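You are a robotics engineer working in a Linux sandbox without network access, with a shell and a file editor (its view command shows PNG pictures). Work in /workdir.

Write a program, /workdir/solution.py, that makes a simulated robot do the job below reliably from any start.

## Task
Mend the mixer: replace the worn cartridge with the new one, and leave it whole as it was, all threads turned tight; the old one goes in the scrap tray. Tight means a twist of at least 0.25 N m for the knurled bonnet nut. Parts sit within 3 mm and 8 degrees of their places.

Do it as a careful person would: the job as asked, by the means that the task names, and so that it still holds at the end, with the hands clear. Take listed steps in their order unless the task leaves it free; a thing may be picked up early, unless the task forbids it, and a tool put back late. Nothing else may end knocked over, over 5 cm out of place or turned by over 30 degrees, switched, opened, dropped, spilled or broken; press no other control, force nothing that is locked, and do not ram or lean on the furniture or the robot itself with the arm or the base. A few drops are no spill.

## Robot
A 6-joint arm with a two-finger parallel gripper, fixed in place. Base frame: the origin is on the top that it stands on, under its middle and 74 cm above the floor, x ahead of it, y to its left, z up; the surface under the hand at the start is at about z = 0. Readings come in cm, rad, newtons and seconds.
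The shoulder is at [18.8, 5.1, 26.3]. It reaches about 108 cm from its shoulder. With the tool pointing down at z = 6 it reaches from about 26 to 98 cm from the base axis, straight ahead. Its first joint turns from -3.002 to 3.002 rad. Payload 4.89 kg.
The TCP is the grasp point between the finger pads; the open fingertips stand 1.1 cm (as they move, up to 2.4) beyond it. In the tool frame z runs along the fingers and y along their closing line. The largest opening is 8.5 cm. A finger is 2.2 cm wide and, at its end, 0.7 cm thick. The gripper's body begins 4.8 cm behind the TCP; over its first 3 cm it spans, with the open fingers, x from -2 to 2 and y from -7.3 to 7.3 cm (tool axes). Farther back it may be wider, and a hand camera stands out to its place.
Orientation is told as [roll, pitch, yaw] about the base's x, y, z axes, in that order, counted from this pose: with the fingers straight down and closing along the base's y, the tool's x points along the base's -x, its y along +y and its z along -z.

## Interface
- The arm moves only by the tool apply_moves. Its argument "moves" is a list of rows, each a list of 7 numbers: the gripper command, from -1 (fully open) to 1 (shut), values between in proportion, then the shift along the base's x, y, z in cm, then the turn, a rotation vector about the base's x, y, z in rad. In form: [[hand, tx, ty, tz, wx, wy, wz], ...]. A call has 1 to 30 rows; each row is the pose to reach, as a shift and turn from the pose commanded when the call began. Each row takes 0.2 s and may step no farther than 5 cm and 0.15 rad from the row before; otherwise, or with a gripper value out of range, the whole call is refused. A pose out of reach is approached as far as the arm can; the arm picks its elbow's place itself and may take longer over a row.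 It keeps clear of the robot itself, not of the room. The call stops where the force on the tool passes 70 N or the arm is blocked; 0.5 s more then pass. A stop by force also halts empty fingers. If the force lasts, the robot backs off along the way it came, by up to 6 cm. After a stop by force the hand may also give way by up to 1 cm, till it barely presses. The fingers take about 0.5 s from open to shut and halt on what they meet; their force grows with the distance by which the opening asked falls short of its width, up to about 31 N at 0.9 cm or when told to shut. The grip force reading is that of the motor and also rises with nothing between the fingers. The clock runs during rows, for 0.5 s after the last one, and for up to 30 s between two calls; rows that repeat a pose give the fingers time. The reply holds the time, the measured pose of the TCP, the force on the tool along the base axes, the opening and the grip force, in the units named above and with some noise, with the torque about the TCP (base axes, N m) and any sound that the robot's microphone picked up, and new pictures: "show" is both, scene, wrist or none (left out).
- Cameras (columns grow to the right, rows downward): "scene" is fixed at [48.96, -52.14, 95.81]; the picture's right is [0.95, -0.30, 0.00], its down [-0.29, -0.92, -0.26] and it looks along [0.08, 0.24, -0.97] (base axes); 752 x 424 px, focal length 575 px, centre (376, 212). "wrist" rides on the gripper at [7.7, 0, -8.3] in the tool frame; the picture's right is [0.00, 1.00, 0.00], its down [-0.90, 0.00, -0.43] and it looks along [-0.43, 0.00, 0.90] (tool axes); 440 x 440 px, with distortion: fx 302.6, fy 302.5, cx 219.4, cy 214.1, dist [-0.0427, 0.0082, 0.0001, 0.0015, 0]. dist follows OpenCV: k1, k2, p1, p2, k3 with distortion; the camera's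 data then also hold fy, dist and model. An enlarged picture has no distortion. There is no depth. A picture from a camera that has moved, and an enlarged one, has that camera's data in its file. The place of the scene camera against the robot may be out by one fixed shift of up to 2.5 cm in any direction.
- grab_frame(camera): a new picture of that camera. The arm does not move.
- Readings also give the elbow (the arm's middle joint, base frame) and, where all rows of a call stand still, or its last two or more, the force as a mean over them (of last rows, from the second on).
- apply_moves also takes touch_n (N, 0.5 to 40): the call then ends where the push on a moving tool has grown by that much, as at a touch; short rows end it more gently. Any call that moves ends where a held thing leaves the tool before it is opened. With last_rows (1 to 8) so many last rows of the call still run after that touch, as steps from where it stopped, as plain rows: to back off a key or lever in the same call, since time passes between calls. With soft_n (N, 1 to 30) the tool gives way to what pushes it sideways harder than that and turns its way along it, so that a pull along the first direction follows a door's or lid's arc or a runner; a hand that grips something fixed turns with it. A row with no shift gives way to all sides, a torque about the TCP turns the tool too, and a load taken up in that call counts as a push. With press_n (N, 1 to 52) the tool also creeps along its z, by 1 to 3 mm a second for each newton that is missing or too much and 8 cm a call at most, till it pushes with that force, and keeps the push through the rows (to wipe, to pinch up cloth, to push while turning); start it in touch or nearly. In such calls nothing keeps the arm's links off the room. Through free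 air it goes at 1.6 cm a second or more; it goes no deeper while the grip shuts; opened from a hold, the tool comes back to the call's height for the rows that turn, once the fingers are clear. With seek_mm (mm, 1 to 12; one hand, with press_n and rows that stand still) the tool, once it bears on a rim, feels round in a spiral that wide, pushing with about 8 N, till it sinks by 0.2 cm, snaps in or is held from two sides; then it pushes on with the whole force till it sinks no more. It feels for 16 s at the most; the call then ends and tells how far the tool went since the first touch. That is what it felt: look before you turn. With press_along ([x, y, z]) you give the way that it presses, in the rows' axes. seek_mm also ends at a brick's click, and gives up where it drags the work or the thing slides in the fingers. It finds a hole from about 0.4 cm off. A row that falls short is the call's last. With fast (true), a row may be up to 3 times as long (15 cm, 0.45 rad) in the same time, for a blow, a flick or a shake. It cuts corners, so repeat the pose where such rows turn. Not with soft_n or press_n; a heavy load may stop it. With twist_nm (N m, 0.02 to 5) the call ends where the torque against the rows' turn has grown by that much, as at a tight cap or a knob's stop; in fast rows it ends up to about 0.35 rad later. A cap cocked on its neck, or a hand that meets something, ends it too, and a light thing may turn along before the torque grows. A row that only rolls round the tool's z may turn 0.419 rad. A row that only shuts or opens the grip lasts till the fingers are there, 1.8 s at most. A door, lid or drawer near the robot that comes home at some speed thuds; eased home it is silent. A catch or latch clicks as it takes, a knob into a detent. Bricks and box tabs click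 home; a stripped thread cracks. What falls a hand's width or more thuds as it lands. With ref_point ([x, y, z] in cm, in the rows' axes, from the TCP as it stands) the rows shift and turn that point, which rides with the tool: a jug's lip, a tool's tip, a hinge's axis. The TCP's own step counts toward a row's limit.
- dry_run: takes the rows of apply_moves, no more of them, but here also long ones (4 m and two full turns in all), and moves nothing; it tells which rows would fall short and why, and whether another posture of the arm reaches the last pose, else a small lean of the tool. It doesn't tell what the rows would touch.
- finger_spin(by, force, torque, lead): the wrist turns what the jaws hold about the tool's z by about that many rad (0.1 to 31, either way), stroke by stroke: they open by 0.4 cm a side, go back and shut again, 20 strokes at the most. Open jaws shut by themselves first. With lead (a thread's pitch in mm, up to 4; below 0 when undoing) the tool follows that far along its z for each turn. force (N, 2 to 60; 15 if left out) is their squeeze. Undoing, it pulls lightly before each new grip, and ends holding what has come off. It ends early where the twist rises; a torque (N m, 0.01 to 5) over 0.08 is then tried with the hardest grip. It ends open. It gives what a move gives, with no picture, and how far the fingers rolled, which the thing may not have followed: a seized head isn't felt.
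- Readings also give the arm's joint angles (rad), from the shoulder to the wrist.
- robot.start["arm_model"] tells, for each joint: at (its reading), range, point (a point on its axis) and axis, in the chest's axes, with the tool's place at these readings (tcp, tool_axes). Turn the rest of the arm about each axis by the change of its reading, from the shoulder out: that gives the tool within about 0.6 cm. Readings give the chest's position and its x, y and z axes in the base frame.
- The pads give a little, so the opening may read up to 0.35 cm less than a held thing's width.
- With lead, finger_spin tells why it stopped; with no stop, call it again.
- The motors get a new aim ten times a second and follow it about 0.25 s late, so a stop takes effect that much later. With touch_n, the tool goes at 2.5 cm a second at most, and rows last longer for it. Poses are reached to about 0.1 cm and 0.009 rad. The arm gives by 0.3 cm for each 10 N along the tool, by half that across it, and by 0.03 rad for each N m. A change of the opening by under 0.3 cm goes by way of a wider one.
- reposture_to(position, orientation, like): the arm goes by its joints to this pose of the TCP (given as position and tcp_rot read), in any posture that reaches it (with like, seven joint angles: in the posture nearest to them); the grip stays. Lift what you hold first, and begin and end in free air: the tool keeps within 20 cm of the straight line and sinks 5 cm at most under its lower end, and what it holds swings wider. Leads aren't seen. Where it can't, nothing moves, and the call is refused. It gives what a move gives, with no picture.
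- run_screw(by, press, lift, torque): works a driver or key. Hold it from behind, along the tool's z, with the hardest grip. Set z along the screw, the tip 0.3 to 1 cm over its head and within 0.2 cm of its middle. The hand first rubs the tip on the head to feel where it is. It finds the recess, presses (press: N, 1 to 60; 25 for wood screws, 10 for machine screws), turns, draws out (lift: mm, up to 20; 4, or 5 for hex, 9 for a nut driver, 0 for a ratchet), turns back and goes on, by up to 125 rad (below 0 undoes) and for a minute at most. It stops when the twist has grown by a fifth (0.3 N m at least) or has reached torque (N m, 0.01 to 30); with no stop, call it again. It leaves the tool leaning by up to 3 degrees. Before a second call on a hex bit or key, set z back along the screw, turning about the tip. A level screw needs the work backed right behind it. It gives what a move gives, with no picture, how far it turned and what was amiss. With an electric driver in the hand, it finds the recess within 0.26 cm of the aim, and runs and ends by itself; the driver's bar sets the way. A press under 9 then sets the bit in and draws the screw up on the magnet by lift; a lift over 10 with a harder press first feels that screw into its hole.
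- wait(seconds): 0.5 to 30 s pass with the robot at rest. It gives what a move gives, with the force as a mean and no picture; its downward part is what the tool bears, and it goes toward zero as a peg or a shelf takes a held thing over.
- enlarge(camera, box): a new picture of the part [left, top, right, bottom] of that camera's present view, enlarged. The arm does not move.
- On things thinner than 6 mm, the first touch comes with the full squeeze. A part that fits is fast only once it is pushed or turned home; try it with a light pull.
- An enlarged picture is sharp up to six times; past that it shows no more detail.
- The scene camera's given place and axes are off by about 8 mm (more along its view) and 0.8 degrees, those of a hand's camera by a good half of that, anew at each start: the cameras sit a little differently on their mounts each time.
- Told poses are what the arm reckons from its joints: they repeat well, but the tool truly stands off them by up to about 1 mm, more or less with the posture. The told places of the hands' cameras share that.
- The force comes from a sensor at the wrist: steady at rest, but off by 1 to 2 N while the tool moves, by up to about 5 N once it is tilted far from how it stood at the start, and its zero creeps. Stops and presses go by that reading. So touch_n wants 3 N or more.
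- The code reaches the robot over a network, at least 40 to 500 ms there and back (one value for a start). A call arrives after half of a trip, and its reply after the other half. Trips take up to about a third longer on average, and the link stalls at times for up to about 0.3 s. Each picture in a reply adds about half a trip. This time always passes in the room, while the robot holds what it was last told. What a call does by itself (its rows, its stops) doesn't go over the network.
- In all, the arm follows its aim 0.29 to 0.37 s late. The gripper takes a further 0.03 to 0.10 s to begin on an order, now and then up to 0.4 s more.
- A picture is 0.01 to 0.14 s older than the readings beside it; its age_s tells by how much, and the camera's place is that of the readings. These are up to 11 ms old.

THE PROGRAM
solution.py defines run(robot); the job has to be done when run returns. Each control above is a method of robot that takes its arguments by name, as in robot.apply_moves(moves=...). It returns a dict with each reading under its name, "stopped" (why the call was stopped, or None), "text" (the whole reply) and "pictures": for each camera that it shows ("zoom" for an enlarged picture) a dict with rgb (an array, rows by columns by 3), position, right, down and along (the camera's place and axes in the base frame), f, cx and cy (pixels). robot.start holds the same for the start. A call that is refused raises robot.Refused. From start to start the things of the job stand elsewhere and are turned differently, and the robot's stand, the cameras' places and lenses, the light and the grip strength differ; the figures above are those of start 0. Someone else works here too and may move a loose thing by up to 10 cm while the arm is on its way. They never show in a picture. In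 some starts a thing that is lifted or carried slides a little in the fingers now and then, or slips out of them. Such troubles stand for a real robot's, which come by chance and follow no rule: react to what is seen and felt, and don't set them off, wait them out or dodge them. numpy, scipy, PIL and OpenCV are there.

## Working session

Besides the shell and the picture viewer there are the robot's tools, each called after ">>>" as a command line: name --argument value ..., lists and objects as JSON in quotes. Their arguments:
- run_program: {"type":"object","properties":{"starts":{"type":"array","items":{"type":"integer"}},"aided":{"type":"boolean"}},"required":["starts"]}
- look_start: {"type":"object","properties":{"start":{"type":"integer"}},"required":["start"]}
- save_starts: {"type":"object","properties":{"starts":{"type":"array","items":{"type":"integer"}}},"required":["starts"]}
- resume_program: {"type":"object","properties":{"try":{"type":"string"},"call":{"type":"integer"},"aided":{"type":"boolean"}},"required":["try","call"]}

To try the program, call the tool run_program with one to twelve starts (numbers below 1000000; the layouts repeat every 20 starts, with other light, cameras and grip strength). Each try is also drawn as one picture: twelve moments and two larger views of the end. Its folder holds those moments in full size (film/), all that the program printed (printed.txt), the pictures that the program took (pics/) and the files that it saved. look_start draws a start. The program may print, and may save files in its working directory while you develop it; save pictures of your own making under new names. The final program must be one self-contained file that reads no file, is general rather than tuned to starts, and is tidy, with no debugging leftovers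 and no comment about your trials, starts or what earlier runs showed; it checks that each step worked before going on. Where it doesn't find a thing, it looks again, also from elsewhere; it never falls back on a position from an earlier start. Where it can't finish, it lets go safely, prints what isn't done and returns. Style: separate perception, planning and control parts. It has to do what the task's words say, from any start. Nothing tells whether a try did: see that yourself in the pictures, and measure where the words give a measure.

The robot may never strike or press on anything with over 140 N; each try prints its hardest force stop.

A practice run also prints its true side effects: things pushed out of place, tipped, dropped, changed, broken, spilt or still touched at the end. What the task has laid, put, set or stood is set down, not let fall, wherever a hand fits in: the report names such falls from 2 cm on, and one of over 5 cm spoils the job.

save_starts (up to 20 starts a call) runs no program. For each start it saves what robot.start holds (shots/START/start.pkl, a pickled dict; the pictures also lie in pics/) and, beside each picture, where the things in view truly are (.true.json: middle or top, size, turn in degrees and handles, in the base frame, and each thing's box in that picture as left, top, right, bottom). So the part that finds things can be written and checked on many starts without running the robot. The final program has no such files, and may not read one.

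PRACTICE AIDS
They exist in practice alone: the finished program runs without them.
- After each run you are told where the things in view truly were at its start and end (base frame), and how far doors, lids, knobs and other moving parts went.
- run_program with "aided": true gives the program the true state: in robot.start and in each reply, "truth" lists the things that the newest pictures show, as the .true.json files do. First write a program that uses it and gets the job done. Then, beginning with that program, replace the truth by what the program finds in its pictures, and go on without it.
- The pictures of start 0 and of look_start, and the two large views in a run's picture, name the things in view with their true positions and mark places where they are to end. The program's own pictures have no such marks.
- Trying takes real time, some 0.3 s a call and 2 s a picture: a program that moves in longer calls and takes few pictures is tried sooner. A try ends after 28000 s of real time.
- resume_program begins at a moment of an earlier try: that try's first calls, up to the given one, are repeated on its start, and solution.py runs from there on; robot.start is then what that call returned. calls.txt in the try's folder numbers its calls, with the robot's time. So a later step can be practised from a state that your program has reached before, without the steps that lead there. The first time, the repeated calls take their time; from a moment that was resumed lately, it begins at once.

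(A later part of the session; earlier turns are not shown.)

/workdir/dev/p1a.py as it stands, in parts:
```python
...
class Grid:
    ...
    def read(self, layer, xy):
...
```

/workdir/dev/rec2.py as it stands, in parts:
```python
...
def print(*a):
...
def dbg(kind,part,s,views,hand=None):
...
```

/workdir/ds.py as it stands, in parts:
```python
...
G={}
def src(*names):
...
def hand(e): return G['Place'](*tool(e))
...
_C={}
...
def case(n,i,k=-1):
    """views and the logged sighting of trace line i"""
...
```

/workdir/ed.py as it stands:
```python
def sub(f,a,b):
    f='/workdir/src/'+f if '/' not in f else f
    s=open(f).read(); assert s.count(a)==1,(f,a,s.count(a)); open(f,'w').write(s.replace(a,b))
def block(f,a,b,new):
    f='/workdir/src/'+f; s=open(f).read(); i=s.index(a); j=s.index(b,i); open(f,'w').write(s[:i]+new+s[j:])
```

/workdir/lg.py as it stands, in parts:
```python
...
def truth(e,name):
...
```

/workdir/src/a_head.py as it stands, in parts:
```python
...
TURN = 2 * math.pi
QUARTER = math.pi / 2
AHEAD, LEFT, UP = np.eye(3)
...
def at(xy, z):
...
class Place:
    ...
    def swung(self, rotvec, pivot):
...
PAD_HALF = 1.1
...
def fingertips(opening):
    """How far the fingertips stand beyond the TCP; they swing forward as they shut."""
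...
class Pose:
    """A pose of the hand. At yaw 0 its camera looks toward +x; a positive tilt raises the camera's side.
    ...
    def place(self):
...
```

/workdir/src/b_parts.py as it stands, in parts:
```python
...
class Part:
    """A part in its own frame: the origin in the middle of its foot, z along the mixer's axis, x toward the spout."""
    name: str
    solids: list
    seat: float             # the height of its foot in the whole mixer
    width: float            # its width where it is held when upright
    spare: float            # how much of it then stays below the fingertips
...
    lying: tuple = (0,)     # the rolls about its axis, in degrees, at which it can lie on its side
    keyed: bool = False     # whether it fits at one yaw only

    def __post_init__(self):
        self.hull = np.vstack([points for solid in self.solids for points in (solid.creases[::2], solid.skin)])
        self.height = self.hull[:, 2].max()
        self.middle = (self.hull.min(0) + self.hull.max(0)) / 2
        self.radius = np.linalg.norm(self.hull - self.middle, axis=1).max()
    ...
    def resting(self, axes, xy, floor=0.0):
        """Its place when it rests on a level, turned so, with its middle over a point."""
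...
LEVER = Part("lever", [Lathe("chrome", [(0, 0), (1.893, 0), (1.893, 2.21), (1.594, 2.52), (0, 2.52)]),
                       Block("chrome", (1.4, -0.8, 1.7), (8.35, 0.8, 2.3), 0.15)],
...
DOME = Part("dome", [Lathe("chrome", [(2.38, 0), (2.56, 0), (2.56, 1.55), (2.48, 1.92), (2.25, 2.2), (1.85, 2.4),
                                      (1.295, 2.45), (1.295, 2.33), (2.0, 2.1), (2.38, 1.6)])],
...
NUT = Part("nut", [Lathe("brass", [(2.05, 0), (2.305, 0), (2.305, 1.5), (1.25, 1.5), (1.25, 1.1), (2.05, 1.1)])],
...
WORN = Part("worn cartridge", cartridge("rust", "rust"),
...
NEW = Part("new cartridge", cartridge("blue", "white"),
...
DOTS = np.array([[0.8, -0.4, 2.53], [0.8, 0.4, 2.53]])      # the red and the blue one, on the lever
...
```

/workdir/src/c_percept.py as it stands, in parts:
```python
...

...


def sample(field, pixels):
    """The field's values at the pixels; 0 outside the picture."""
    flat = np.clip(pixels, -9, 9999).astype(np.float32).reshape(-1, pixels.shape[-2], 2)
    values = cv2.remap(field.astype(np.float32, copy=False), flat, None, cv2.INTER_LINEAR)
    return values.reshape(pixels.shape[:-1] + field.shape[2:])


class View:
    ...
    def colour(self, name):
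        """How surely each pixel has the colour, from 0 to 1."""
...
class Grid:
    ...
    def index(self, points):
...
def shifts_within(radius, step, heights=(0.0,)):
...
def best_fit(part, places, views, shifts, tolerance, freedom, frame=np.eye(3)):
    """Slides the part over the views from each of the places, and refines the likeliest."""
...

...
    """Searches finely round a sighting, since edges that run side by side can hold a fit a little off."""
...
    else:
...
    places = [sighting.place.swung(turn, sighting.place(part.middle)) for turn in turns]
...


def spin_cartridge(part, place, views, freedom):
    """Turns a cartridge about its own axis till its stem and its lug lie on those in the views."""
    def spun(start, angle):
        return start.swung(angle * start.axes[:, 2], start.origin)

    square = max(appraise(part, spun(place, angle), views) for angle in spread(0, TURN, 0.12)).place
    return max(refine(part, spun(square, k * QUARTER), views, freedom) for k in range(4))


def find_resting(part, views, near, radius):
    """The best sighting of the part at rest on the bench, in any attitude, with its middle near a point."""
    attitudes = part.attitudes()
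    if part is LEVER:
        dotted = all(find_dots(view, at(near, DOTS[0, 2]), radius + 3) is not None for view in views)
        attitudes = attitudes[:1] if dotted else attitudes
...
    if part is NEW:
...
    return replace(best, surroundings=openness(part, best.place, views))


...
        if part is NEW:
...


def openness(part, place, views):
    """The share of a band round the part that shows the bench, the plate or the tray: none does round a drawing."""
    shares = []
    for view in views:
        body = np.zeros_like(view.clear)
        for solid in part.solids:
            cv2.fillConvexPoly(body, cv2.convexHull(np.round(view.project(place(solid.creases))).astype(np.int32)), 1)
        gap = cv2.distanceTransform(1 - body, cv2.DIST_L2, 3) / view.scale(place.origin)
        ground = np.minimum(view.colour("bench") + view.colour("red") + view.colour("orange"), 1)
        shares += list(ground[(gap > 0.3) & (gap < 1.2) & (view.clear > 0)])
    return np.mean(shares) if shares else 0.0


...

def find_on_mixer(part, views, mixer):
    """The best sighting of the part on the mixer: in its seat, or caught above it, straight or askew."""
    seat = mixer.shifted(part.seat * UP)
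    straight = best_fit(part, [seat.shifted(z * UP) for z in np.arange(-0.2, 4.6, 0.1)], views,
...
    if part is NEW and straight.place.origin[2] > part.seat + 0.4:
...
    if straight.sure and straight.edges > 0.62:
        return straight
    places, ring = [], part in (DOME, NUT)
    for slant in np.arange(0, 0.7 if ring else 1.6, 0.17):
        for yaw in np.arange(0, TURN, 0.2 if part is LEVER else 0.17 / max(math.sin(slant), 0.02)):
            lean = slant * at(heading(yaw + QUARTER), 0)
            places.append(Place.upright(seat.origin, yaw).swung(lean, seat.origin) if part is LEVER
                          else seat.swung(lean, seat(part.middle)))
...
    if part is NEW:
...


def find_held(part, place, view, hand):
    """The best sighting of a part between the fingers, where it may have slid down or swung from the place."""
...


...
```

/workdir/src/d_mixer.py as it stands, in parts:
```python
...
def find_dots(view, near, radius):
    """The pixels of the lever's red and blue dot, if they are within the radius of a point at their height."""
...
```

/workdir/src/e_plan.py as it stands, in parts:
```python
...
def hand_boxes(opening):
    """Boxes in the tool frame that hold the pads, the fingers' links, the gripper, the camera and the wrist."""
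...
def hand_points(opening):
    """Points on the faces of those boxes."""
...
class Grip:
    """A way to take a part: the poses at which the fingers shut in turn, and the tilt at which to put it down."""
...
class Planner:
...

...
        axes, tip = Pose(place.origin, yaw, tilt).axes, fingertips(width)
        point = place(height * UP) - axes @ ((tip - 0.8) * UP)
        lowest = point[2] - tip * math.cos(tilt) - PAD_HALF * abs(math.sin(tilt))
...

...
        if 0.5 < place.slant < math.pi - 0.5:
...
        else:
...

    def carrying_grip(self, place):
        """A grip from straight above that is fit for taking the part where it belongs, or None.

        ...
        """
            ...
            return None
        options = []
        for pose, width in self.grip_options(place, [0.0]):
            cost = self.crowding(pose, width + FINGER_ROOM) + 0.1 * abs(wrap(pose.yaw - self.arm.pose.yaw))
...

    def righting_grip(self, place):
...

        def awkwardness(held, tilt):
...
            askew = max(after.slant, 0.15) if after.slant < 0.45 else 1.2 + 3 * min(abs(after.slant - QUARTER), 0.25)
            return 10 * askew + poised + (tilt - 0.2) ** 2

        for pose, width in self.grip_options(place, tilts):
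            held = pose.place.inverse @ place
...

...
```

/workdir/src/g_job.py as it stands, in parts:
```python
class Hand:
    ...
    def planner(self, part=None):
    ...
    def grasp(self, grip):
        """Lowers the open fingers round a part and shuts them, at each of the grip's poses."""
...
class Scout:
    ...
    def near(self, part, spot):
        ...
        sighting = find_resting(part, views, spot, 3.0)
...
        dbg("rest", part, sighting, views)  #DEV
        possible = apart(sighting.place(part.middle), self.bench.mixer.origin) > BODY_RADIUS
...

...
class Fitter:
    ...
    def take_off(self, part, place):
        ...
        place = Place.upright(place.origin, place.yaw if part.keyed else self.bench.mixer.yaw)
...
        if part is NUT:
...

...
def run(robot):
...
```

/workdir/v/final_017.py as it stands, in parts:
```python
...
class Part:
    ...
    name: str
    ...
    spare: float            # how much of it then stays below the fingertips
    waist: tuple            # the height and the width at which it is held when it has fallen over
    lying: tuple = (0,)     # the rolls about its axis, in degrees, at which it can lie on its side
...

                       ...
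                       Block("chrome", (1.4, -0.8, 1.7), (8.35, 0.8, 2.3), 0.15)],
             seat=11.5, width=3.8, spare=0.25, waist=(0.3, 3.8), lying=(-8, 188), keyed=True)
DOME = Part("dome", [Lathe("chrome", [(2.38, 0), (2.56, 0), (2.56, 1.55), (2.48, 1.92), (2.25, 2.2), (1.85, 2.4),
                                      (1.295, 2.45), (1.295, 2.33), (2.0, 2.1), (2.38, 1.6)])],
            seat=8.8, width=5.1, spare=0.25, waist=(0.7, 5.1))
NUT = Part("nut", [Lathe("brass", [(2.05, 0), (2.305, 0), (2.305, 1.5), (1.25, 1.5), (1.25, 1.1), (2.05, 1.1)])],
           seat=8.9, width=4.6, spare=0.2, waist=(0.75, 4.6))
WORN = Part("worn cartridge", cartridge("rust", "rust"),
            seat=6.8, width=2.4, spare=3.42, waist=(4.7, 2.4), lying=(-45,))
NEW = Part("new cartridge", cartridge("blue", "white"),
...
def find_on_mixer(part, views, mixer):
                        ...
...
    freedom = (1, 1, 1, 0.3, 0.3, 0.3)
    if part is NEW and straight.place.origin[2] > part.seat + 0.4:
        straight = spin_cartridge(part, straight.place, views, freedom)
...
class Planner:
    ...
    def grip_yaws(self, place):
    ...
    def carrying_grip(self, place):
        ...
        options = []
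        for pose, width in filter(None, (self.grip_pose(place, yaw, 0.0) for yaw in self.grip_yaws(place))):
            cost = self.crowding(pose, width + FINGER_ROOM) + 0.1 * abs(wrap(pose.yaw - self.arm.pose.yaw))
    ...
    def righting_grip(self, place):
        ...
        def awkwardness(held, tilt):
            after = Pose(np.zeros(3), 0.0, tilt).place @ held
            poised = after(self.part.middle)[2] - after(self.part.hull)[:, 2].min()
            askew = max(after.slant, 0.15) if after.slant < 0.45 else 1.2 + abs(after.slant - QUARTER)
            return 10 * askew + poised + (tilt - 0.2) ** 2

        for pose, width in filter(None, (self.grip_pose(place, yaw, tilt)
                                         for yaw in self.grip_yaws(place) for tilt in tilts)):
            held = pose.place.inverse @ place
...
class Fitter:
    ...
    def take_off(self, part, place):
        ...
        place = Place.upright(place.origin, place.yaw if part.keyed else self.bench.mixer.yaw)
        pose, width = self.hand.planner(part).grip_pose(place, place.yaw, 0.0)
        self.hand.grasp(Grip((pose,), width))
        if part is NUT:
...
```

```bash
cd /workdir && grep -c 'waists' src/b_parts.py; python - <<'E'
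from ed import sub, block
block('c_percept.py','def polish(','def spin_cartridge','''def polish(part, sighting, views, freedom, span=0.08):
    """Searches finely round a sighting, since edges that run side by side can hold a fit a little off."""
    if freedom is RESTING:
        turns, heights = np.outer(np.linspace(-span, span, 6), UP), [0.0]
    else:
        turns, heights = itertools.product(np.linspace(-span, span, 5), repeat=3), np.linspace(-0.4, 0.4, 9)
    places = [sighting.place.swung(turn, sighting.place(part.middle)) for turn in turns]
    scale = math.sqrt(span / 0.08)
    return max(sighting, best_fit(part, places, views, scale * shifts_within(0.4, 0.08, heights), scale * 0.13, freedom))


''')
sub('c_percept.py','''def sample(field, pixels):''','''RESTING = (2, 2, 0.2, 0.05, 0.05, 0.5)      # how far a fit may shift and turn a part that rests on a level
PROPPED = (1, 1, 1, 0.3, 0.3, 0.3)          # and one that leans or hangs on something


def sample(field, pixels):''')
block('c_percept.py','def find_resting(','def openness','''def find_resting(part, views, near, radius):
    """The best sighting of the part at rest on the bench, in any attitude, with its middle near a point."""
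    attitudes = part.attitudes()
    if part is LEVER:
        dotted = all(find_dots(view, at(near, DOTS[0, 2]), radius + 3) is not None for view in views)
        attitudes = attitudes[:1] if dotted else attitudes
    found = [best_fit(part, [part.resting(axes, near) for axes in attitude], views, shifts_within(radius, 0.25),
                      0.3, RESTING) for attitude in attitudes]
    best = max(polish(part, sighting, views, RESTING) for sighting in sorted(found)[-2:])
    if part is NEW:
        best = spin_cartridge(part, best.place, views, RESTING)
    return replace(best, surroundings=openness(part, best.place, views))


def find_propped(part, views, rough):
    """The best sighting of the part leaning or lying on something, from a rough one that has its colour."""
    best = rough
    for span in (0.4, 0.08):
        best = polish(part, best, views, PROPPED, span)
        if part is NEW:
            best = spin_cartridge(part, best.place, views, PROPPED)
    return replace(best, surroundings=openness(part, best.place, views)) if best.edges > 0.58 else rough


''')
s=open('src/c_percept.py').read(); i=s.index('def find_on_mixer'); j=s.index('def find_held')
t=s[i:j].replace('    freedom = (1, 1, 1, 0.3, 0.3, 0.3)\n','').replace('freedom','PROPPED'); open('src/c_percept.py','w').write(s[:i]+t+s[j:])
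sub('g_job.py','''        dbg("rest", part''','''        if not sighting.sure and min(sighting.colour, sighting.surroundings) > 0.5:
            sighting = find_propped(part, views, sighting)
        dbg("rest", part''')
# more than one waist
sub('b_parts.py','    waist: tuple            # the height and the width at which it is held when it has fallen over',
 '    waists: tuple           # the heights, with its widths there, at which it can be held when it has fallen over')
s=open('src/b_parts.py').read()
for a,b in (('waist=(0.3, 3.8)','waists=((0.3, 3.8),)'),('waist=(0.7, 5.1)','waists=((0.7, 5.1),)'),('waist=(0.75, 4.6)','waists=((0.75, 4.6),)'),('waist=(4.7, 2.4)','waists=((4.7, 2.4), (1.0, 3.5))')): s=s.replace(a,b)
open('src/b_parts.py','w').write(s)
block('e_plan.py','    def grip_pose(','    def carrying_grip','''    def grip_pose(self, place, yaw, tilt, height, width):
        """The pose at which the pads take the part at a height on its axis, or as near to that as they may go."""
        axes, tip = Pose(place.origin, yaw, tilt).axes, fingertips(width)
        point = place(height * UP) - axes @ ((tip - 0.8) * UP)
        lowest = point[2] - tip * math.cos(tilt) - PAD_HALF * abs(math.sin(tilt))
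        floor = place(self.part.hull)[:, 2].min() + (self.part.spare if place.slant < 0.5 else 0.25)
        return Pose(point + max(floor - lowest, 0) * UP, yaw, tilt)

    def grip_options(self, place, tilts):
        """The poses at which the part fits between the pads, each with its width there."""
        if 0.5 < place.slant < math.pi - 0.5:
            yaws = math.atan2(place.axes[1, 2], place.axes[0, 2]) + np.array([0, math.pi])
        else:
            yaws = place.yaw + np.arange(0, TURN, QUARTER if self.part is NEW else TURN / 16)
        waists = [(0.0, self.part.width)] if place.slant < 0.5 else self.part.waists
        for yaw, tilt, (height, width) in itertools.product(yaws, tilts, waists):
            pose, boxes = self.grip_pose(place, yaw, tilt, height, width), hand_boxes(width + 0.3)
            hull = (pose.place.inverse @ place)(self.part.hull)[:, None]
            if not ((hull > boxes[:, 0] - 0.15 * AHEAD) & (hull < boxes[:, 1] + 0.15 * AHEAD)).all(-1).any():
                yield pose, width

''')
sub('e_plan.py','in filter(None, (self.grip_pose(place, yaw, 0.0) for yaw in self.grip_yaws(place))):','in self.grip_options(place, [0.0]):')
sub('e_plan.py','''in filter(None, (self.grip_pose(place, yaw, tilt)
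                                         for yaw in self.grip_yaws(place) for tilt in tilts)):''','in self.grip_options(place, tilts):')
sub('e_plan.py','''            after = Pose(np.zeros(3), 0.0, tilt).place @ held
            poised = after(self.part.middle)[2] - after(self.part.hull)[:, 2].min()
''','''            hand = Pose(np.zeros(3), 0.0, tilt).place
            after = hand @ held
            lowest = after(self.part.hull)[:, 2].min()
            poised = after(self.part.middle)[2] - lowest + 20 * max(lowest - hand(hand_points(4.0))[:, 2].min(), 0)
''')
sub('g_job.py','''        pose, width = self.hand.planner(part).grip_pose(place, place.yaw, 0.0)
        self.hand.grasp(Grip((pose,), width))''','''        pose = self.hand.planner(part).grip_pose(place, place.yaw, 0.0, 0.0, part.width)
        self.hand.grasp(Grip((pose,), part.width))''')
E
./build.sh dev dev/inj.py
cat > tp.py <<'E'
from ds import *
import sys
from multiprocessing import Pool
from ds import _C
src('a-e'); G['print']=lambda *a:None
def job(n):
    L=run(n); k=0
    for i,e in enumerate(L):
        for d in e.get('dbg',[]):
            if d['kind']!='rest' or d['edges']>.6 or d['colour']<.5: continue
            p,pl,vs=case(n,i+1); t0=time.time()
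            s=G['replace'](G['appraise'](p,pl,vs),surroundings=G['openness'](p,pl,vs))
            if s.sure: continue
            t=truth(e,'bonnet' if p.name=='nut' else p.name) or dict(centre=[0,0,0],tilt=-1); off=lambda s:np.linalg.norm(s.place(p.middle)-t['centre'])
            r=G['find_propped'](p,vs,s) if s.surroundings>.5 else s; k+=s.surroundings>.5
            if r.sure or off(s)<1.5: print(n[:3],n[9:],i+1,p.name[:5],'was e%.2f s%.2f off %.1f'%(s.edges,s.surroundings,off(s)),'> e%.2f'%r.edges,r.sure,'off %.2f'%off(r),round(math.degrees(r.place.slant)),t['tilt'],'%.0fs'%(time.time()-t0),flush=True)
    _C.clear(); return k
with Pool(2) as P: print('tried',sum(P.map(job,[os.path.basename(d) for g in sys.argv[1:] for d in sorted(glob.glob('runs/'+g))],1)))
E
timeout 560 python tp.py '01[458]*' '02[45]*'
```

```text
0
1961 solution.py
014 54 586 lever was e0.36 s0.79 off 1.0 > e0.61 True off 0.20 172 180 10s
014 57 57 lever was e0.44 s0.94 off 0.2 > e0.44 False off 0.17 90 90 11s
014 56 598 lever was e0.43 s0.94 off 0.0 > e0.61 True off 0.06 90 90 13s
014 56 626 lever was e0.47 s0.96 off 0.2 > e0.61 True off 0.36 91 90 9s
014 56 641 lever was e0.45 s0.86 off 0.1 > e0.64 True off 0.17 90 90 14s
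014 56 717 lever was e0.41 s0.89 off 0.1 > e0.58 True off 0.05 90 90 11s
014 59 481 lever was e0.34 s0.82 off 1.0 > e0.68 True off 0.39 91 90 14s
014 59 495 lever was e0.45 s0.98 off 0.2 > e0.64 True off 0.24 92 90 13s
014 59 530 lever was e0.32 s0.92 off 0.4 > e0.65 True off 0.11 1 0 17s
015 62 376 dome was e0.43 s0.98 off 0.1 > e0.43 False off 0.13 1 180 16s
024 126 67 dome was e0.17 s0.98 off 0.6 > e0.87 True off 0.14 2 0 12s
024 127 54 lever was e0.47 s0.68 off 0.7 > e0.71 True off 0.28 179 180 9s
024 130 151 dome was e0.42 s0.90 off 0.2 > e0.42 False off 0.23 0 180 8s
025 132 274 new c was e0.28 s0.56 off 0.4 > e0.89 True off 0.12 25 25 15s
025 132 291 new c was e0.25 s0.59 off 0.2 > e0.86 True off 0.10 25 25 13s
025 131 189 worn  was e0.28 s0.83 off 0.6 > e0.64 True off 0.35 91 90 14s
025 133 245 worn  was e0.36 s0.95 off 0.8 > e0.68 True off 0.14 80 81 14s
025 133 622 lever was e0.46 s0.80 off 0.4 > e0.64 True off 0.36 8 0 10s
025 137 451 dome was e0.21 s0.99 off 0.4 > e0.84 True off 0.08 2 0 10s
tried 79
```

```bash
cd /workdir && cat build.sh && wc -l src/*.py && awk 'length>120 && !/#DEV/ {print FILENAME": "FNR": "$0}' src/*.py; ls runs | tail -5
```

```text
#!/bin/bash
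# build.sh dev [extra] | final
cd /workdir
if [ "$1" = final ]; then cat src/[a-g]_*.py | grep -v '#DEV' > solution.py
else cat src/[a-g]_*.py $2 dev/rec2.py > solution.py; fi
python -m py_compile solution.py && wc -l solution.py; rm -rf __pycache__
  151 src/a_head.py
  158 src/b_parts.py
  449 src/c_percept.py
  116 src/d_mixer.py
  359 src/e_plan.py
  160 src/f_control.py
  499 src/g_job.py
 1892 total
src/b_parts.py: 77:         points, shown = self.creases + self.rounding * (grazing - self.before - self.after), (before * after < 0).ravel()
src/c_percept.py: 305:     return max(sighting, best_fit(part, places, views, scale * shifts_within(0.4, 0.08, heights), scale * 0.13, freedom))
src/e_plan.py: 320:             crowded = self.crowding(pose.raised(0.2), opening, self.held) + self.crowding(pose.backed(RETREAT), FULL_OPENING)
src/g_job.py: 449:         """Turns on in small steps till the twist, whose single readings scatter, has shown four times that it is tight."""
025_start136
025_start137
025_start138
025_start139
025_start143
```

```bash
cd /workdir && cat src/a_head.py src/b_parts.py src/c_percept.py
```

```text
"""Replace the cartridge of a mixer tap.

The lever, the dome and the bonnet nut come off and are laid on free spots of the bench, the worn
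cartridge goes in the scrap tray, the new one goes in with its lug in the slot, and the tap is built
up again. Lengths are in cm, angles in rad and forces in N, all in the robot's base frame.
"""
import functools
import itertools
import math
import re
from dataclasses import dataclass, replace

import cv2
import numpy as np
from scipy import ndimage, optimize, spatial
from scipy.spatial.transform import Rotation

TURN = 2 * math.pi
QUARTER = math.pi / 2
AHEAD, LEFT, UP = np.eye(3)


class Trouble(Exception):
    """A step cannot be done."""


class Setback(Exception):
    """A step went wrong and can be tried again."""


# ======================================================================================
# Geometry
# ======================================================================================

def wrap(angle):
    return (angle + math.pi) % TURN - math.pi


def heading(yaw):
    return np.array([math.cos(yaw), math.sin(yaw)])


def at(xy, z):
    return np.array([xy[0], xy[1], z], float)


def apart(a, b):
    """The distance between two points as seen from above."""
    return math.hypot(a[0] - b[0], a[1] - b[1])


def unit(vectors):
    return vectors / np.maximum(np.linalg.norm(vectors, axis=-1, keepdims=True), 1e-9)


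def turned(rotvec):
    return cv2.Rodrigues(np.asarray(rotvec, float))[0]


def spread(low, high, spacing):
    """Evenly spaced values between two bounds, half a step off each."""
    count = max(1, round(abs(high - low) / spacing))
    return low + (high - low) * (np.arange(count) + 0.5) / count


@dataclass(frozen=True, eq=False)
class Place:
    """A frame: its origin, and its axes as columns."""
    origin: np.ndarray
    axes: np.ndarray

    @staticmethod
    def upright(origin, yaw=0.0):
        return Place(np.asarray(origin, float), turned(yaw * UP))

    def __call__(self, points):
        return self.origin + np.asarray(points) @ self.axes.T

    def __matmul__(self, inner):
        return Place(self(inner.origin), self.axes @ inner.axes)

    @property
    def inverse(self):
        return Place(-self.origin @ self.axes, self.axes.T)

    @property
    def yaw(self):
        return math.atan2(self.axes[1, 0], self.axes[0, 0])

    @property
    def slant(self):
        """How far its z axis is from pointing up."""
        return math.acos(np.clip(self.axes[2, 2], -1, 1))

    def shifted(self, shift):
        return Place(self.origin + shift, self.axes)

    def swung(self, rotvec, pivot):
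        turn = turned(rotvec)
        return Place(pivot + turn @ (self.origin - pivot), turn @ self.axes)


FINGERS_DOWN = np.diag([-1.0, 1.0, -1.0])
FULL_OPENING = 8.5
PAD_HALF = 1.1
HAND_LENGTH = 24.0      # from the TCP back to the wrist's bend
CAMERA_POINT = np.array([7.7, 0.0, -8.3])


def fingertips(opening):
    """How far the fingertips stand beyond the TCP; they swing forward as they shut."""
    return math.sqrt(5.7 ** 2 - (opening / 2 - 0.6) ** 2) - 3.28


@dataclass(frozen=True, eq=False)
class Pose:
    """A pose of the hand. At yaw 0 its camera looks toward +x; a positive tilt raises the camera's side.

    The yaw is not wrapped: it also tells how the wrist is wound.
    """
    point: np.ndarray
    yaw: float
    tilt: float = 0.0

    @property
    def axes(self):
        return turned(self.yaw * UP) @ turned(self.tilt * LEFT) @ FINGERS_DOWN

    @property
    def place(self):
        return Place(self.point, self.axes)

    def at_height(self, z):
        return replace(self, point=at(self.point, z))

    def raised(self, dz):
        return replace(self, point=self.point + dz * UP)

    def backed(self, distance):
        return replace(self, point=self.point - distance * self.axes[:, 2])

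    def resembles(self, other):
        turn = math.hypot(wrap(self.yaw - other.yaw), self.tilt - other.tilt)
        return np.linalg.norm(self.point - other.point) < 1.5 and turn < 0.25

    def wound_near(self, yaw):
        return replace(self, yaw=yaw + wrap(self.yaw - yaw))

    def toward(self, other, share):
        return Pose(self.point + share * (other.point - self.point),
                    self.yaw + share * (other.yaw - self.yaw), self.tilt + share * (other.tilt - self.tilt))


# ======================================================================================
# The mixer and its parts
# ======================================================================================

SPACING = 0.2


class Lathe:
    """A solid of revolution. Its profile of (radius, height) runs out along the foot and up the outside."""

    def __init__(self, colour, profile):
        self.colour = colour
        corners = np.array(profile, float)
        sides = np.roll(corners, -1, 0) - corners
        outward = unit(sides[:, ::-1] * [1, -1])
        self.creases, self.before, self.after = self._revolve(zip(corners, np.roll(outward, 1, 0), outward), SPACING)
        self.bands = np.array([(corner + share * side, normal) for corner, side, normal in zip(corners, sides, outward)
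                               for share in spread(0, 1, SPACING / np.linalg.norm(side))])
        self.skin, self.normals = self._revolve(self.bands, 5 * SPACING)
        section = np.zeros((800, 800), np.uint8)
        cv2.fillPoly(section, [np.round(corners * 100 + [0, 50]).astype(np.int32)], 1)
        self.section = cv2.erode(section, np.ones((5, 5))).astype(bool)

    @staticmethod
    def _revolve(entries, spacing):
        """Carries each entry, a point of the profile with its normals, round the axis."""
        return np.swapaxes([[at(out * heading(angle), up) for out, up in entry] for entry in entries if entry[0][0] > 0
                            for angle in spread(0, TURN, spacing / entry[0][0])], 0, 1)

    def contains(self, points):
        row, column = points[..., 2] * 100 + 50.5, np.hypot(points[..., 0], points[..., 1]) * 100 + 0.5
        return self.section[np.clip(row, 0, 799).astype(int), np.clip(column, 0, 799).astype(int)]

    def edges(self, eye):
        """Points and tangents of the sharp creases, and of the lines where the surface turns away from the eye."""
        sight = eye - self.creases
        rims = self.creases[((self.before * self.after).sum(1) < 0.85)
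                            | ((sight * self.before).sum(1) * (sight * self.after).sum(1) < 0)]
        radius, z = self.bands[self.bands[:, 1, 0] > 0.99, 0].T
        away = max(math.hypot(eye[0], eye[1]), 1e-6)
        flanks = [at(r * heading(math.atan2(eye[1], eye[0]) + side * math.acos(r / away)), h)
                  for side in (1, -1) for r, h in zip(radius, z) if r < away]
        return np.vstack([rims, *flanks]), np.vstack([unit(np.cross(UP, rims))] + [UP] * len(flanks))


class Block:
    """A box between two corners, with its edges rounded by a radius."""

    def __init__(self, colour, low, high, rounding=0.0):
        self.colour, self.low, self.high, self.rounding = colour, np.array(low), np.array(high), rounding
        creases, skin = [], []
        for axis, direction in enumerate(np.eye(3)):
            along = [spread(a, b, SPACING) if k == axis else (a, b) for k, (a, b) in enumerate(zip(low, high))]
            creases += [(point, direction, self._face(point, axis - 1), self._face(point, axis - 2))
                        for point in itertools.product(*along)]
            across = [(a, b) if k == axis else spread(a, b, min(0.5, (b - a) / 3))
                      for k, (a, b) in enumerate(zip(low, high))]
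            skin += [(point, self._face(point, axis)) for point in itertools.product(*across)]
        self.creases, self.tangents, self.before, self.after = np.swapaxes(creases, 0, 1)
        self.skin, self.normals = np.swapaxes(skin, 0, 1)

    def _face(self, point, axis):
        return np.eye(3)[axis] * (1 if point[axis] == self.high[axis] else -1)

    def contains(self, points):
        inset = 0.02 + 0.45 * self.rounding
        return ((points > self.low + inset) & (points < self.high - inset)).all(-1)

    def edges(self, eye):
        """Points and tangents of the edges. A rounded one shows only where the surface turns away from the eye."""
        if not self.rounding:
            return self.creases, self.tangents
        before, after = (((eye - self.creases) * face).sum(1, keepdims=True) for face in (self.before, self.after))
        grazing = unit(np.abs(after) * self.before + np.abs(before) * self.after)
        points, shown = self.creases + self.rounding * (grazing - self.before - self.after), (before * after < 0).ravel()
        return points[shown], self.tangents[shown]


@dataclass(eq=False)
class Part:
    """A part in its own frame: the origin in the middle of its foot, z along the mixer's axis, x toward the spout."""
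    name: str
    solids: list
    seat: float             # the height of its foot in the whole mixer
    width: float            # its width where it is held when upright
    spare: float            # how much of it then stays below the fingertips
    waists: tuple           # the heights, with its widths there, at which it can be held when it has fallen over
    lying: tuple = (0,)     # the rolls about its axis, in degrees, at which it can lie on its side
    keyed: bool = False     # whether it fits at one yaw only

    def __post_init__(self):
        self.hull = np.vstack([points for solid in self.solids for points in (solid.creases[::2], solid.skin)])
        self.height = self.hull[:, 2].max()
        self.middle = (self.hull.min(0) + self.hull.max(0)) / 2
        self.radius = np.linalg.norm(self.hull - self.middle, axis=1).max()

    def _in_sight(self, points, eye):
        rays = points[:, None] + unit(eye - points)[:, None] * np.arange(0.06, 5, 0.15)[:, None]
        return ~np.any([solid.contains(rays).any(1) for solid in self.solids], 0)

    def edges(self, eye):
        """The edges that show from a point: points and tangents."""
        points, tangents = (np.vstack(column) for column in zip(*(solid.edges(eye) for solid in self.solids)))
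        seen = self._in_sight(points, eye)
        return points[seen], tangents[seen]

    def patches(self, eye, up):
        """The surface points that show from a point, by colour. Chrome that mirrors the bench is left out."""
        for solid in self.solids:
            sight = unit(eye - solid.skin)
            facing = (sight * solid.normals).sum(1)
            seen = facing > 0.25
            if solid.colour == "chrome":
                seen &= (2 * facing[:, None] * solid.normals - sight) @ up > 0.3
            yield solid.colour, solid.skin[seen][self._in_sight(solid.skin[seen], eye)]

    def resting(self, axes, xy, floor=0.0):
        """Its place when it rests on a level, turned so, with its middle over a point."""
        return Place(at(xy[:2] - (axes @ self.middle)[:2], floor - (self.hull @ axes[2]).min()), axes)

    def attitudes(self):
        """The ways in which it can rest, each as its axes at all yaws."""
        yaws = np.arange(0, TURN, 0.6 / self.radius)
        flat = [np.eye(3)] + [turned(math.pi * AHEAD)] * int(self.height < self.width)
        lying = [turned(QUARTER * AHEAD) @ turned(math.radians(roll) * UP) for roll in self.lying]
        return ([[turned(yaw * UP) @ axes for yaw in (yaws if self.keyed else [0.0])] for axes in flat]
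                + [[turned(yaw * UP) @ axes for yaw in yaws] for axes in lying])


def cartridge(body, top):
    return [Lathe(body, [(0, 0), (1.5, 0), (1.75, 0.3), (1.75, 3.14), (1.2, 3.2), (0, 3.2)]),
            Lathe(top, [(0, 3.2), (1.2, 3.2), (1.2, 4.7), (0, 4.7)]),
            Block(top, (-0.44, -0.44, 4.7), (0.44, 0.44, 6.53)),
            Block(top, (1.73, -0.27, 2.2), (2.03, 0.27, 3.1))]


LEVER = Part("lever", [Lathe("chrome", [(0, 0), (1.893, 0), (1.893, 2.21), (1.594, 2.52), (0, 2.52)]),
                       Block("chrome", (1.4, -0.8, 1.7), (8.35, 0.8, 2.3), 0.15)],
             seat=11.5, width=3.8, spare=0.25, waists=((0.3, 3.8),), lying=(-8, 188), keyed=True)
DOME = Part("dome", [Lathe("chrome", [(2.38, 0), (2.56, 0), (2.56, 1.55), (2.48, 1.92), (2.25, 2.2), (1.85, 2.4),
                                      (1.295, 2.45), (1.295, 2.33), (2.0, 2.1), (2.38, 1.6)])],
            seat=8.8, width=5.1, spare=0.25, waists=((0.7, 5.1),))
NUT = Part("nut", [Lathe("brass", [(2.05, 0), (2.305, 0), (2.305, 1.5), (1.25, 1.5), (1.25, 1.1), (2.05, 1.1)])],
           seat=8.9, width=4.6, spare=0.2, waists=((0.75, 4.6),))
WORN = Part("worn cartridge", cartridge("rust", "rust"),
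            seat=6.8, width=2.4, spare=3.42, waists=((4.7, 2.4), (1.0, 3.5)), lying=(-45,))
NEW = Part("new cartridge", cartridge("blue", "white"),
           seat=6.8, width=0.9, spare=4.88, waists=((4.7, 2.4), (1.0, 3.5)), lying=(-45,), keyed=True)

DOTS = np.array([[0.8, -0.4, 2.53], [0.8, 0.4, 2.53]])      # the red and the blue one, on the lever
PLATE_HALF, PLATE_TOP = (4.2, 6.2), 0.3                     # along and across the spout
BODY_RADIUS, BODY_TOP = 2.7, 10.0
SPOUT_REACH, SPOUT_HALF, SPOUT_TOP = 13.5, 1.1, 7.5
THREAD_LEAD, THREAD_TURNS = 0.15, 3.05
TRAY_HALF, TRAY_FLOOR, TRAY_TOP = (5.5, 4.5), 0.4, 2.5
BENCH_HUE = np.array([-0.24, -0.12])                        # log(R/G) and log(B/G) under white light


# ======================================================================================
# Perception
# ======================================================================================

RESTING = (2, 2, 0.2, 0.05, 0.05, 0.5)      # how far a fit may shift and turn a part that rests on a level
PROPPED = (1, 1, 1, 0.3, 0.3, 0.3)          # and one that leans or hangs on something


def sample(field, pixels):
    """The field's values at the pixels; 0 outside the picture."""
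    flat = np.clip(pixels, -9, 9999).astype(np.float32).reshape(-1, pixels.shape[-2], 2)
    values = cv2.remap(field.astype(np.float32, copy=False), flat, None, cv2.INTER_LINEAR)
    return values.reshape(pixels.shape[:-1] + field.shape[2:])


class View:
    """A picture with its camera. Its colours are balanced so that the bench has its own green."""

    def __init__(self, picture, cast=None):
        self.told = Place(np.array(picture["position"], float),
                          np.array([picture["right"], picture["down"], picture["along"]], float).T)
        self.camera = self.told
        self.focal = np.array([picture["f"], picture.get("fy", picture["f"])])
        self.middle = np.array([picture["cx"], picture["cy"]]) - 0.5
        self.dist = picture.get("dist")
        self.size = np.array(picture["rgb"].shape[1::-1])
        self.rgb = cv2.GaussianBlur(picture["rgb"].astype(np.float32), (0, 0), 0.8)
        self.log = np.log(self.rgb + 6)
        hue = self.log[..., ::2] - self.log[..., 1:2]
        if cast is None:
            greenish = (hue @ [1.2, 0.8] < -0.2) & (hue.max(-1) < 0.1) & (self.rgb[..., 1] > 45)
            cast = np.median(hue[greenish], 0) - BENCH_HUE if greenish.mean() > 0.02 else np.zeros(2)
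< truncated lines 344-465 >
...n reach."""
        if not len(self.pixels):
            return pixels, np.zeros(len(pixels), bool)
        angles = np.arctan2(normals[:, 1], normals[:, 0])
        index = self.tree.query(self._key(pixels, angles))[1]
        way = self.pixels[index] - pixels
        near = (np.abs((way * normals).sum(1)) < reach) & (np.linalg.norm(way, axis=1) < reach + 2)
        return self.pixels[index], near & (np.abs(np.sin(self.angles[index] - angles)) < 0.35)


class Grid:
    """A square map of the bench round a point."""

    def __init__(self, middle, half, cell):
        count = round(half / cell)
        self.cell, self.corner = cell, np.asarray(middle[:2], float) - count * cell
        steps = np.arange(2 * count + 1) * cell
        self.xy = self.corner + np.stack(np.meshgrid(steps, steps, indexing="ij"), -1)

    def pixels(self, view, z):
        return view.project(np.dstack([self.xy, np.full(self.xy.shape[:2], z)]))

    def index(self, points):
        index = np.round((np.asarray(points)[..., :2] - self.corner) / self.cell).astype(int)
        return tuple(np.moveaxis(np.clip(index, 0, len(self.xy) - 1), -1, 0))

    def distance(self, point):
        return np.linalg.norm(self.xy - point[:2], axis=-1)

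    def peak(self, layer):
        index = np.unravel_index(np.argmax(layer), layer.shape)
        return layer[index], self.xy[index]


def mean_over(layer, stencil):
    return cv2.filter2D(layer, -1, (stencil / stencil.sum()).astype(np.float32), borderType=cv2.BORDER_CONSTANT)


@dataclass(frozen=True)
class Sighting:
    """A part's place, with the shares of its edges, its surface and its surroundings that the pictures bear out."""
    place: Place
    edges: float
    colour: float
    length: float
    surroundings: float = 0.8

    @property
    def merit(self):
        return self.length * (self.edges - 0.3 - 0.5 * (1 - self.colour))

    @property
    def sure(self):
        return min(self.edges, self.colour) > 0.45 and self.edges + 0.5 * self.colour + 0.4 * self.surroundings > 1.28

    def __lt__(self, other):
        return self.merit < other.merit


def outline(part, place, view):
    """The part's edge points that the view shows: in the part's frame, as pixels, and their normals."""
    points, tangents = part.edges(place.inverse(view.camera.origin))
    placed = place(points)
    return points, view.project(placed), view.across(placed, tangents @ place.axes.T)


def colour_match(part, place, view, shifts):
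    """For each shift in pixels, how many of the part's surface points have their colour, and how many are seen."""
    right, seen = np.zeros(len(shifts)), np.zeros(len(shifts))
    for colour, points in part.patches(place.inverse(view.camera.origin), place.axes[2]):
        if len(points):
            pixels = view.project(place(points)) + shifts[:, None]
            right += sample(view.colour(colour), pixels).sum(1)
            seen += sample(view.clear, pixels).sum(1)
    return right, seen


def appraise(part, place, views):
    """How well the views bear out that the part is at the place."""
    found = expected = right = seen = 0.0
    for view in views:
        points, pixels, normals = outline(part, place, view)
        shown = view.sees(place(points))
        found += view.edges.nearest(pixels, normals, max(1.3, 0.05 * view.scale(place.origin)))[1][shown].sum()
        expected += shown.sum()
        right, seen = np.add((right, seen), np.ravel(colour_match(part, place, view, np.zeros((1, 2)))))
    return Sighting(place, found / max(expected, 20), (right + 2) / (seen + 3), expected * SPACING)


def slide(part, place, views, shifts, tolerance):
    """The shift that lays the part best on the views: (merit, place)."""
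    merit, middle = np.zeros(len(shifts)), place(part.middle)
    for view in views:
        _, pixels, normals = outline(part, place, view)
        moves = (view.project(middle + shifts) - view.project(middle)).astype(np.float32)
        gaps = view.edges.gaps(pixels[::2].astype(np.float32) + moves[:, None], normals[::2])
        right, seen = colour_match(part, place, view, moves)
        near = np.clip(1.2 - gaps / (tolerance * view.scale(middle)), 0, 1).mean(1)
        merit += len(pixels) * (near - 0.5 + 0.5 * right / max(seen.max(), 5))
    return merit.max(), place.shifted(shifts[merit.argmax()])


def refine(part, place, views, freedom, frame=np.eye(3)):
    """Draws the part's edges onto those of the views.

    `freedom` tells how far the place may well be out: along the three axes of the frame, and about them.
    """
    moved = np.zeros(6)
    stiffness = np.diag(0.04 / np.array(freedom) ** 2)
    for reach in (0.3, 0.25, 0.2, 0.15, 0.12, 0.09, 0.07, 0.05, 0.05):
        pivot = place(part.middle)
        lhs, rhs = stiffness.copy(), -stiffness @ moved
        for view in views:
            points, pixels, normals = outline(part, place, view)
            scale = view.scale(pivot)
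            within = max(1.5, reach * scale)
            targets, near = view.edges.nearest(pixels, normals, within)
            misses = ((targets - pixels) * normals).sum(1)
            placed = place(points)
            slopes = np.stack([((view.project(placed + 0.01 * axis) - pixels) * normals).sum(1) / 0.01
                               for axis in frame.T], -1)
            jacobian = np.c_[slopes, np.cross((placed - pivot) @ frame, slopes)] / scale
            weights = near * (1 - (misses / within) ** 2) ** 2 * view.sees(placed)
            lhs += jacobian.T @ (jacobian * weights[:, None])
            rhs += jacobian.T @ (weights * misses) / scale
        step = np.linalg.solve(lhs, rhs)
        moved += step
        place = place.swung(frame @ step[3:], pivot).shifted(frame @ step[:3])
    return appraise(part, place, views)


def shifts_within(radius, step, heights=(0.0,)):
    return np.array([at(xy, z) for z in heights for xy in Grid((0, 0), radius, step).xy.reshape(-1, 2)])


def best_fit(part, places, views, shifts, tolerance, freedom, frame=np.eye(3)):
    """Slides the part over the views from each of the places, and refines the likeliest."""
    tries = sorted((slide(part, place, views, shifts, tolerance) for place in places), key=lambda entry: -entry[0])
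    return max(refine(part, place, views, freedom, frame) for _, place in tries[:3])


def polish(part, sighting, views, freedom, span=0.08):
    """Searches finely round a sighting, since edges that run side by side can hold a fit a little off."""
    if freedom is RESTING:
        turns, heights = np.outer(np.linspace(-span, span, 6), UP), [0.0]
    else:
        turns, heights = itertools.product(np.linspace(-span, span, 5), repeat=3), np.linspace(-0.4, 0.4, 9)
    places = [sighting.place.swung(turn, sighting.place(part.middle)) for turn in turns]
    scale = math.sqrt(span / 0.08)
    return max(sighting, best_fit(part, places, views, scale * shifts_within(0.4, 0.08, heights), scale * 0.13, freedom))


def spin_cartridge(part, place, views, freedom):
    """Turns a cartridge about its own axis till its stem and its lug lie on those in the views."""
    def spun(start, angle):
        return start.swung(angle * start.axes[:, 2], start.origin)

    square = max(appraise(part, spun(place, angle), views) for angle in spread(0, TURN, 0.12)).place
    return max(refine(part, spun(square, k * QUARTER), views, freedom) for k in range(4))


def find_resting(part, views, near, radius):
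    """The best sighting of the part at rest on the bench, in any attitude, with its middle near a point."""
    attitudes = part.attitudes()
    if part is LEVER:
        dotted = all(find_dots(view, at(near, DOTS[0, 2]), radius + 3) is not None for view in views)
        attitudes = attitudes[:1] if dotted else attitudes
    found = [best_fit(part, [part.resting(axes, near) for axes in attitude], views, shifts_within(radius, 0.25),
                      0.3, RESTING) for attitude in attitudes]
    best = max(polish(part, sighting, views, RESTING) for sighting in sorted(found)[-2:])
    if part is NEW:
        best = spin_cartridge(part, best.place, views, RESTING)
    return replace(best, surroundings=openness(part, best.place, views))


def find_propped(part, views, rough):
    """The best sighting of the part leaning or lying on something, from a rough one that has its colour."""
    best = rough
    for span in (0.4, 0.08):
        best = polish(part, best, views, PROPPED, span)
        if part is NEW:
            best = spin_cartridge(part, best.place, views, PROPPED)
    return replace(best, surroundings=openness(part, best.place, views)) if best.edges > 0.58 else rough


def openness(part, place, views):
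    """The share of a band round the part that shows the bench, the plate or the tray: none does round a drawing."""
    shares = []
    for view in views:
        body = np.zeros_like(view.clear)
        for solid in part.solids:
            cv2.fillConvexPoly(body, cv2.convexHull(np.round(view.project(place(solid.creases))).astype(np.int32)), 1)
        gap = cv2.distanceTransform(1 - body, cv2.DIST_L2, 3) / view.scale(place.origin)
        ground = np.minimum(view.colour("bench") + view.colour("red") + view.colour("orange"), 1)
        shares += list(ground[(gap > 0.3) & (gap < 1.2) & (view.clear > 0)])
    return np.mean(shares) if shares else 0.0


def settled(part, place):
    """The place of a resting part without the small errors that put it askew or off the bench."""
    if place.slant < 0.06:
        place = Place.upright(place.origin, place.yaw)
    lowest = place(part.hull)[:, 2].min()
    return place.shifted(-lowest * UP) if lowest < 0.25 else place


def find_on_mixer(part, views, mixer):
    """The best sighting of the part on the mixer: in its seat, or caught above it, straight or askew."""
    seat = mixer.shifted(part.seat * UP)
    straight = best_fit(part, [seat.shifted(z * UP) for z in np.arange(-0.2, 4.6, 0.1)], views,
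                        shifts_within(0.1, 0.05), 0.1, (0.05, 0.05, 0.3, 0.02, 0.02, 0.1))
    if part is NEW and straight.place.origin[2] > part.seat + 0.4:
        straight = spin_cartridge(part, straight.place, views, PROPPED)
    if straight.sure and straight.edges > 0.62:
        return straight
    places, ring = [], part in (DOME, NUT)
    for slant in np.arange(0, 0.7 if ring else 1.6, 0.17):
        for yaw in np.arange(0, TURN, 0.2 if part is LEVER else 0.17 / max(math.sin(slant), 0.02)):
            lean = slant * at(heading(yaw + QUARTER), 0)
            places.append(Place.upright(seat.origin, yaw).swung(lean, seat.origin) if part is LEVER
                          else seat.swung(lean, seat(part.middle)))
    shifts = shifts_within(1.0 if ring or part is LEVER else 2.0, 0.25, np.arange(0, 4.1, 0.25))
    askew = polish(part, best_fit(part, places, views, shifts, 0.25, PROPPED), views, PROPPED)
    if part is NEW:
        askew = spin_cartridge(part, askew.place, views, PROPPED)
    return replace(askew, surroundings=0.55) if askew.edges > straight.edges + 0.08 else straight


def find_held(part, place, view, hand):
    """The best sighting of a part between the fingers, where it may have slid down or swung from the place."""
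    slid = [place.shifted(-drop * UP) for drop in np.arange(-0.3, part.height / 2, 0.15)]
    shifts = np.outer(np.linspace(-0.1, 0.1, 5), hand.axes[:, 1])
    straight = best_fit(part, slid, [view], shifts, 0.1, (0.01, 0.2, 0.5, 0.003, 0.003, 0.05), hand.axes)
    swung = [start.swung(angle * hand.axes[:, 1], hand(1.5 * UP))
             for start in slid[::2] for angle in np.radians(np.arange(-24, 25, 6))]
    free = best_fit(part, [straight.place] + swung * int(straight.edges < 0.75), [view], shifts_within(0.4, 0.08),
                    0.12, (0.5, 0.3, 0.5, 0.01, 0.1, 0.05), hand.axes)
    return free if part is LEVER or free.edges > straight.edges + 0.1 else straight


def find_tray(views, grid):
    """The scrap tray, an orange oblong with no orange round it: its place, or None."""
    pixels = [grid.pixels(view, TRAY_TOP - 0.3) for view in views]
    seen = sum(sample(view.clear, where) for view, where in zip(views, pixels))
    orange = sum(sample(view.colour("orange"), where) for view, where in zip(views, pixels))
    evidence = ((2 * orange - seen) / np.maximum(seen, 1)).astype(np.float32)
    offsets = Grid((0, 0), 8, grid.cell).xy
    best, place = 0.2, None
    for yaw in spread(0, math.pi, 0.05):
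        inside = (np.abs(offsets @ turned(yaw * UP)[:2, :2]) < TRAY_HALF).all(-1)
        score, middle = grid.peak(mean_over(evidence, inside))
        if score > best:
            best, place = score, Place.upright(at(middle, 0), yaw)
    find_tray.dbg = best  #DEV
    return place


def likely_spots(part, views, earlier, grid, taken):
    """Points of the bench where the part may lie, the likeliest first.

    The new cartridge shows by its blue. Any other part shows by hiding the bench, and by what has changed
    since earlier views from the same poses, where there are such.
    """
    signs = green = seen = 0.0
    for view, before in itertools.zip_longest(views, earlier):
        pixels = grid.pixels(view, 1.8)
        shown, bench = sample(view.clear, pixels), sample(view.colour("bench"), pixels)
        sign = sample(view.colour("blue"), pixels) if part is NEW else shown - bench
        if before is not None and part is not NEW:
            change = cv2.blur(sample(view.log, pixels) - sample(before.log, grid.pixels(before, 1.8)), (2, 2))
            sign *= np.clip((np.ptp(change, axis=-1) + 0.3 * np.abs(change[..., 1])) / 0.1 - 0.7, 0, 1)
        signs, green, seen = signs + sign, green + bench, seen + shown
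    ring = np.abs(Grid((0, 0), 10, grid.cell).distance(np.zeros(2)) - part.radius - 2) < 1
    evidence = ndimage.gaussian_filter(signs / np.maximum(seen, 1.5) * ~taken, 0.4 * part.radius / grid.cell)
    evidence *= 0.3 + 0.7 * mean_over(green / np.maximum(seen, 1), ring) ** 2
    doubtful = []
    for _ in range(6):
        strength, spot = grid.peak(evidence)
        evidence[grid.distance(spot) < 4.5] = 0
        showing = [view for view in views if view.sees(at(spot, 1.8)[None])[0]]
        if strength > 0.03 and showing:
            sighting = find_resting(part, showing, spot, 3.0)
            print("spot", part.name, spot.round(1), round(float(strength), 2), "e%.2f c%.2f" % (sighting.edges, sighting.colour))  #DEV
            if sighting.sure:
                yield sighting.place(part.middle)
            else:
                doubtful.append((strength + sighting.edges + 0.5 * sighting.colour, spot))
    yield from (spot for _, spot in sorted(doubtful, key=lambda entry: -entry[0])[:3])


def is_bare(view, points):
    """Whether nothing lies on the bench under the points, as far as the view shows it."""
    pixels = view.project(points * [1, 1, 0] + UP)
    return (sample(view.clear, pixels) - sample(view.colour("bench"), pixels)).mean() < 0.15
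```

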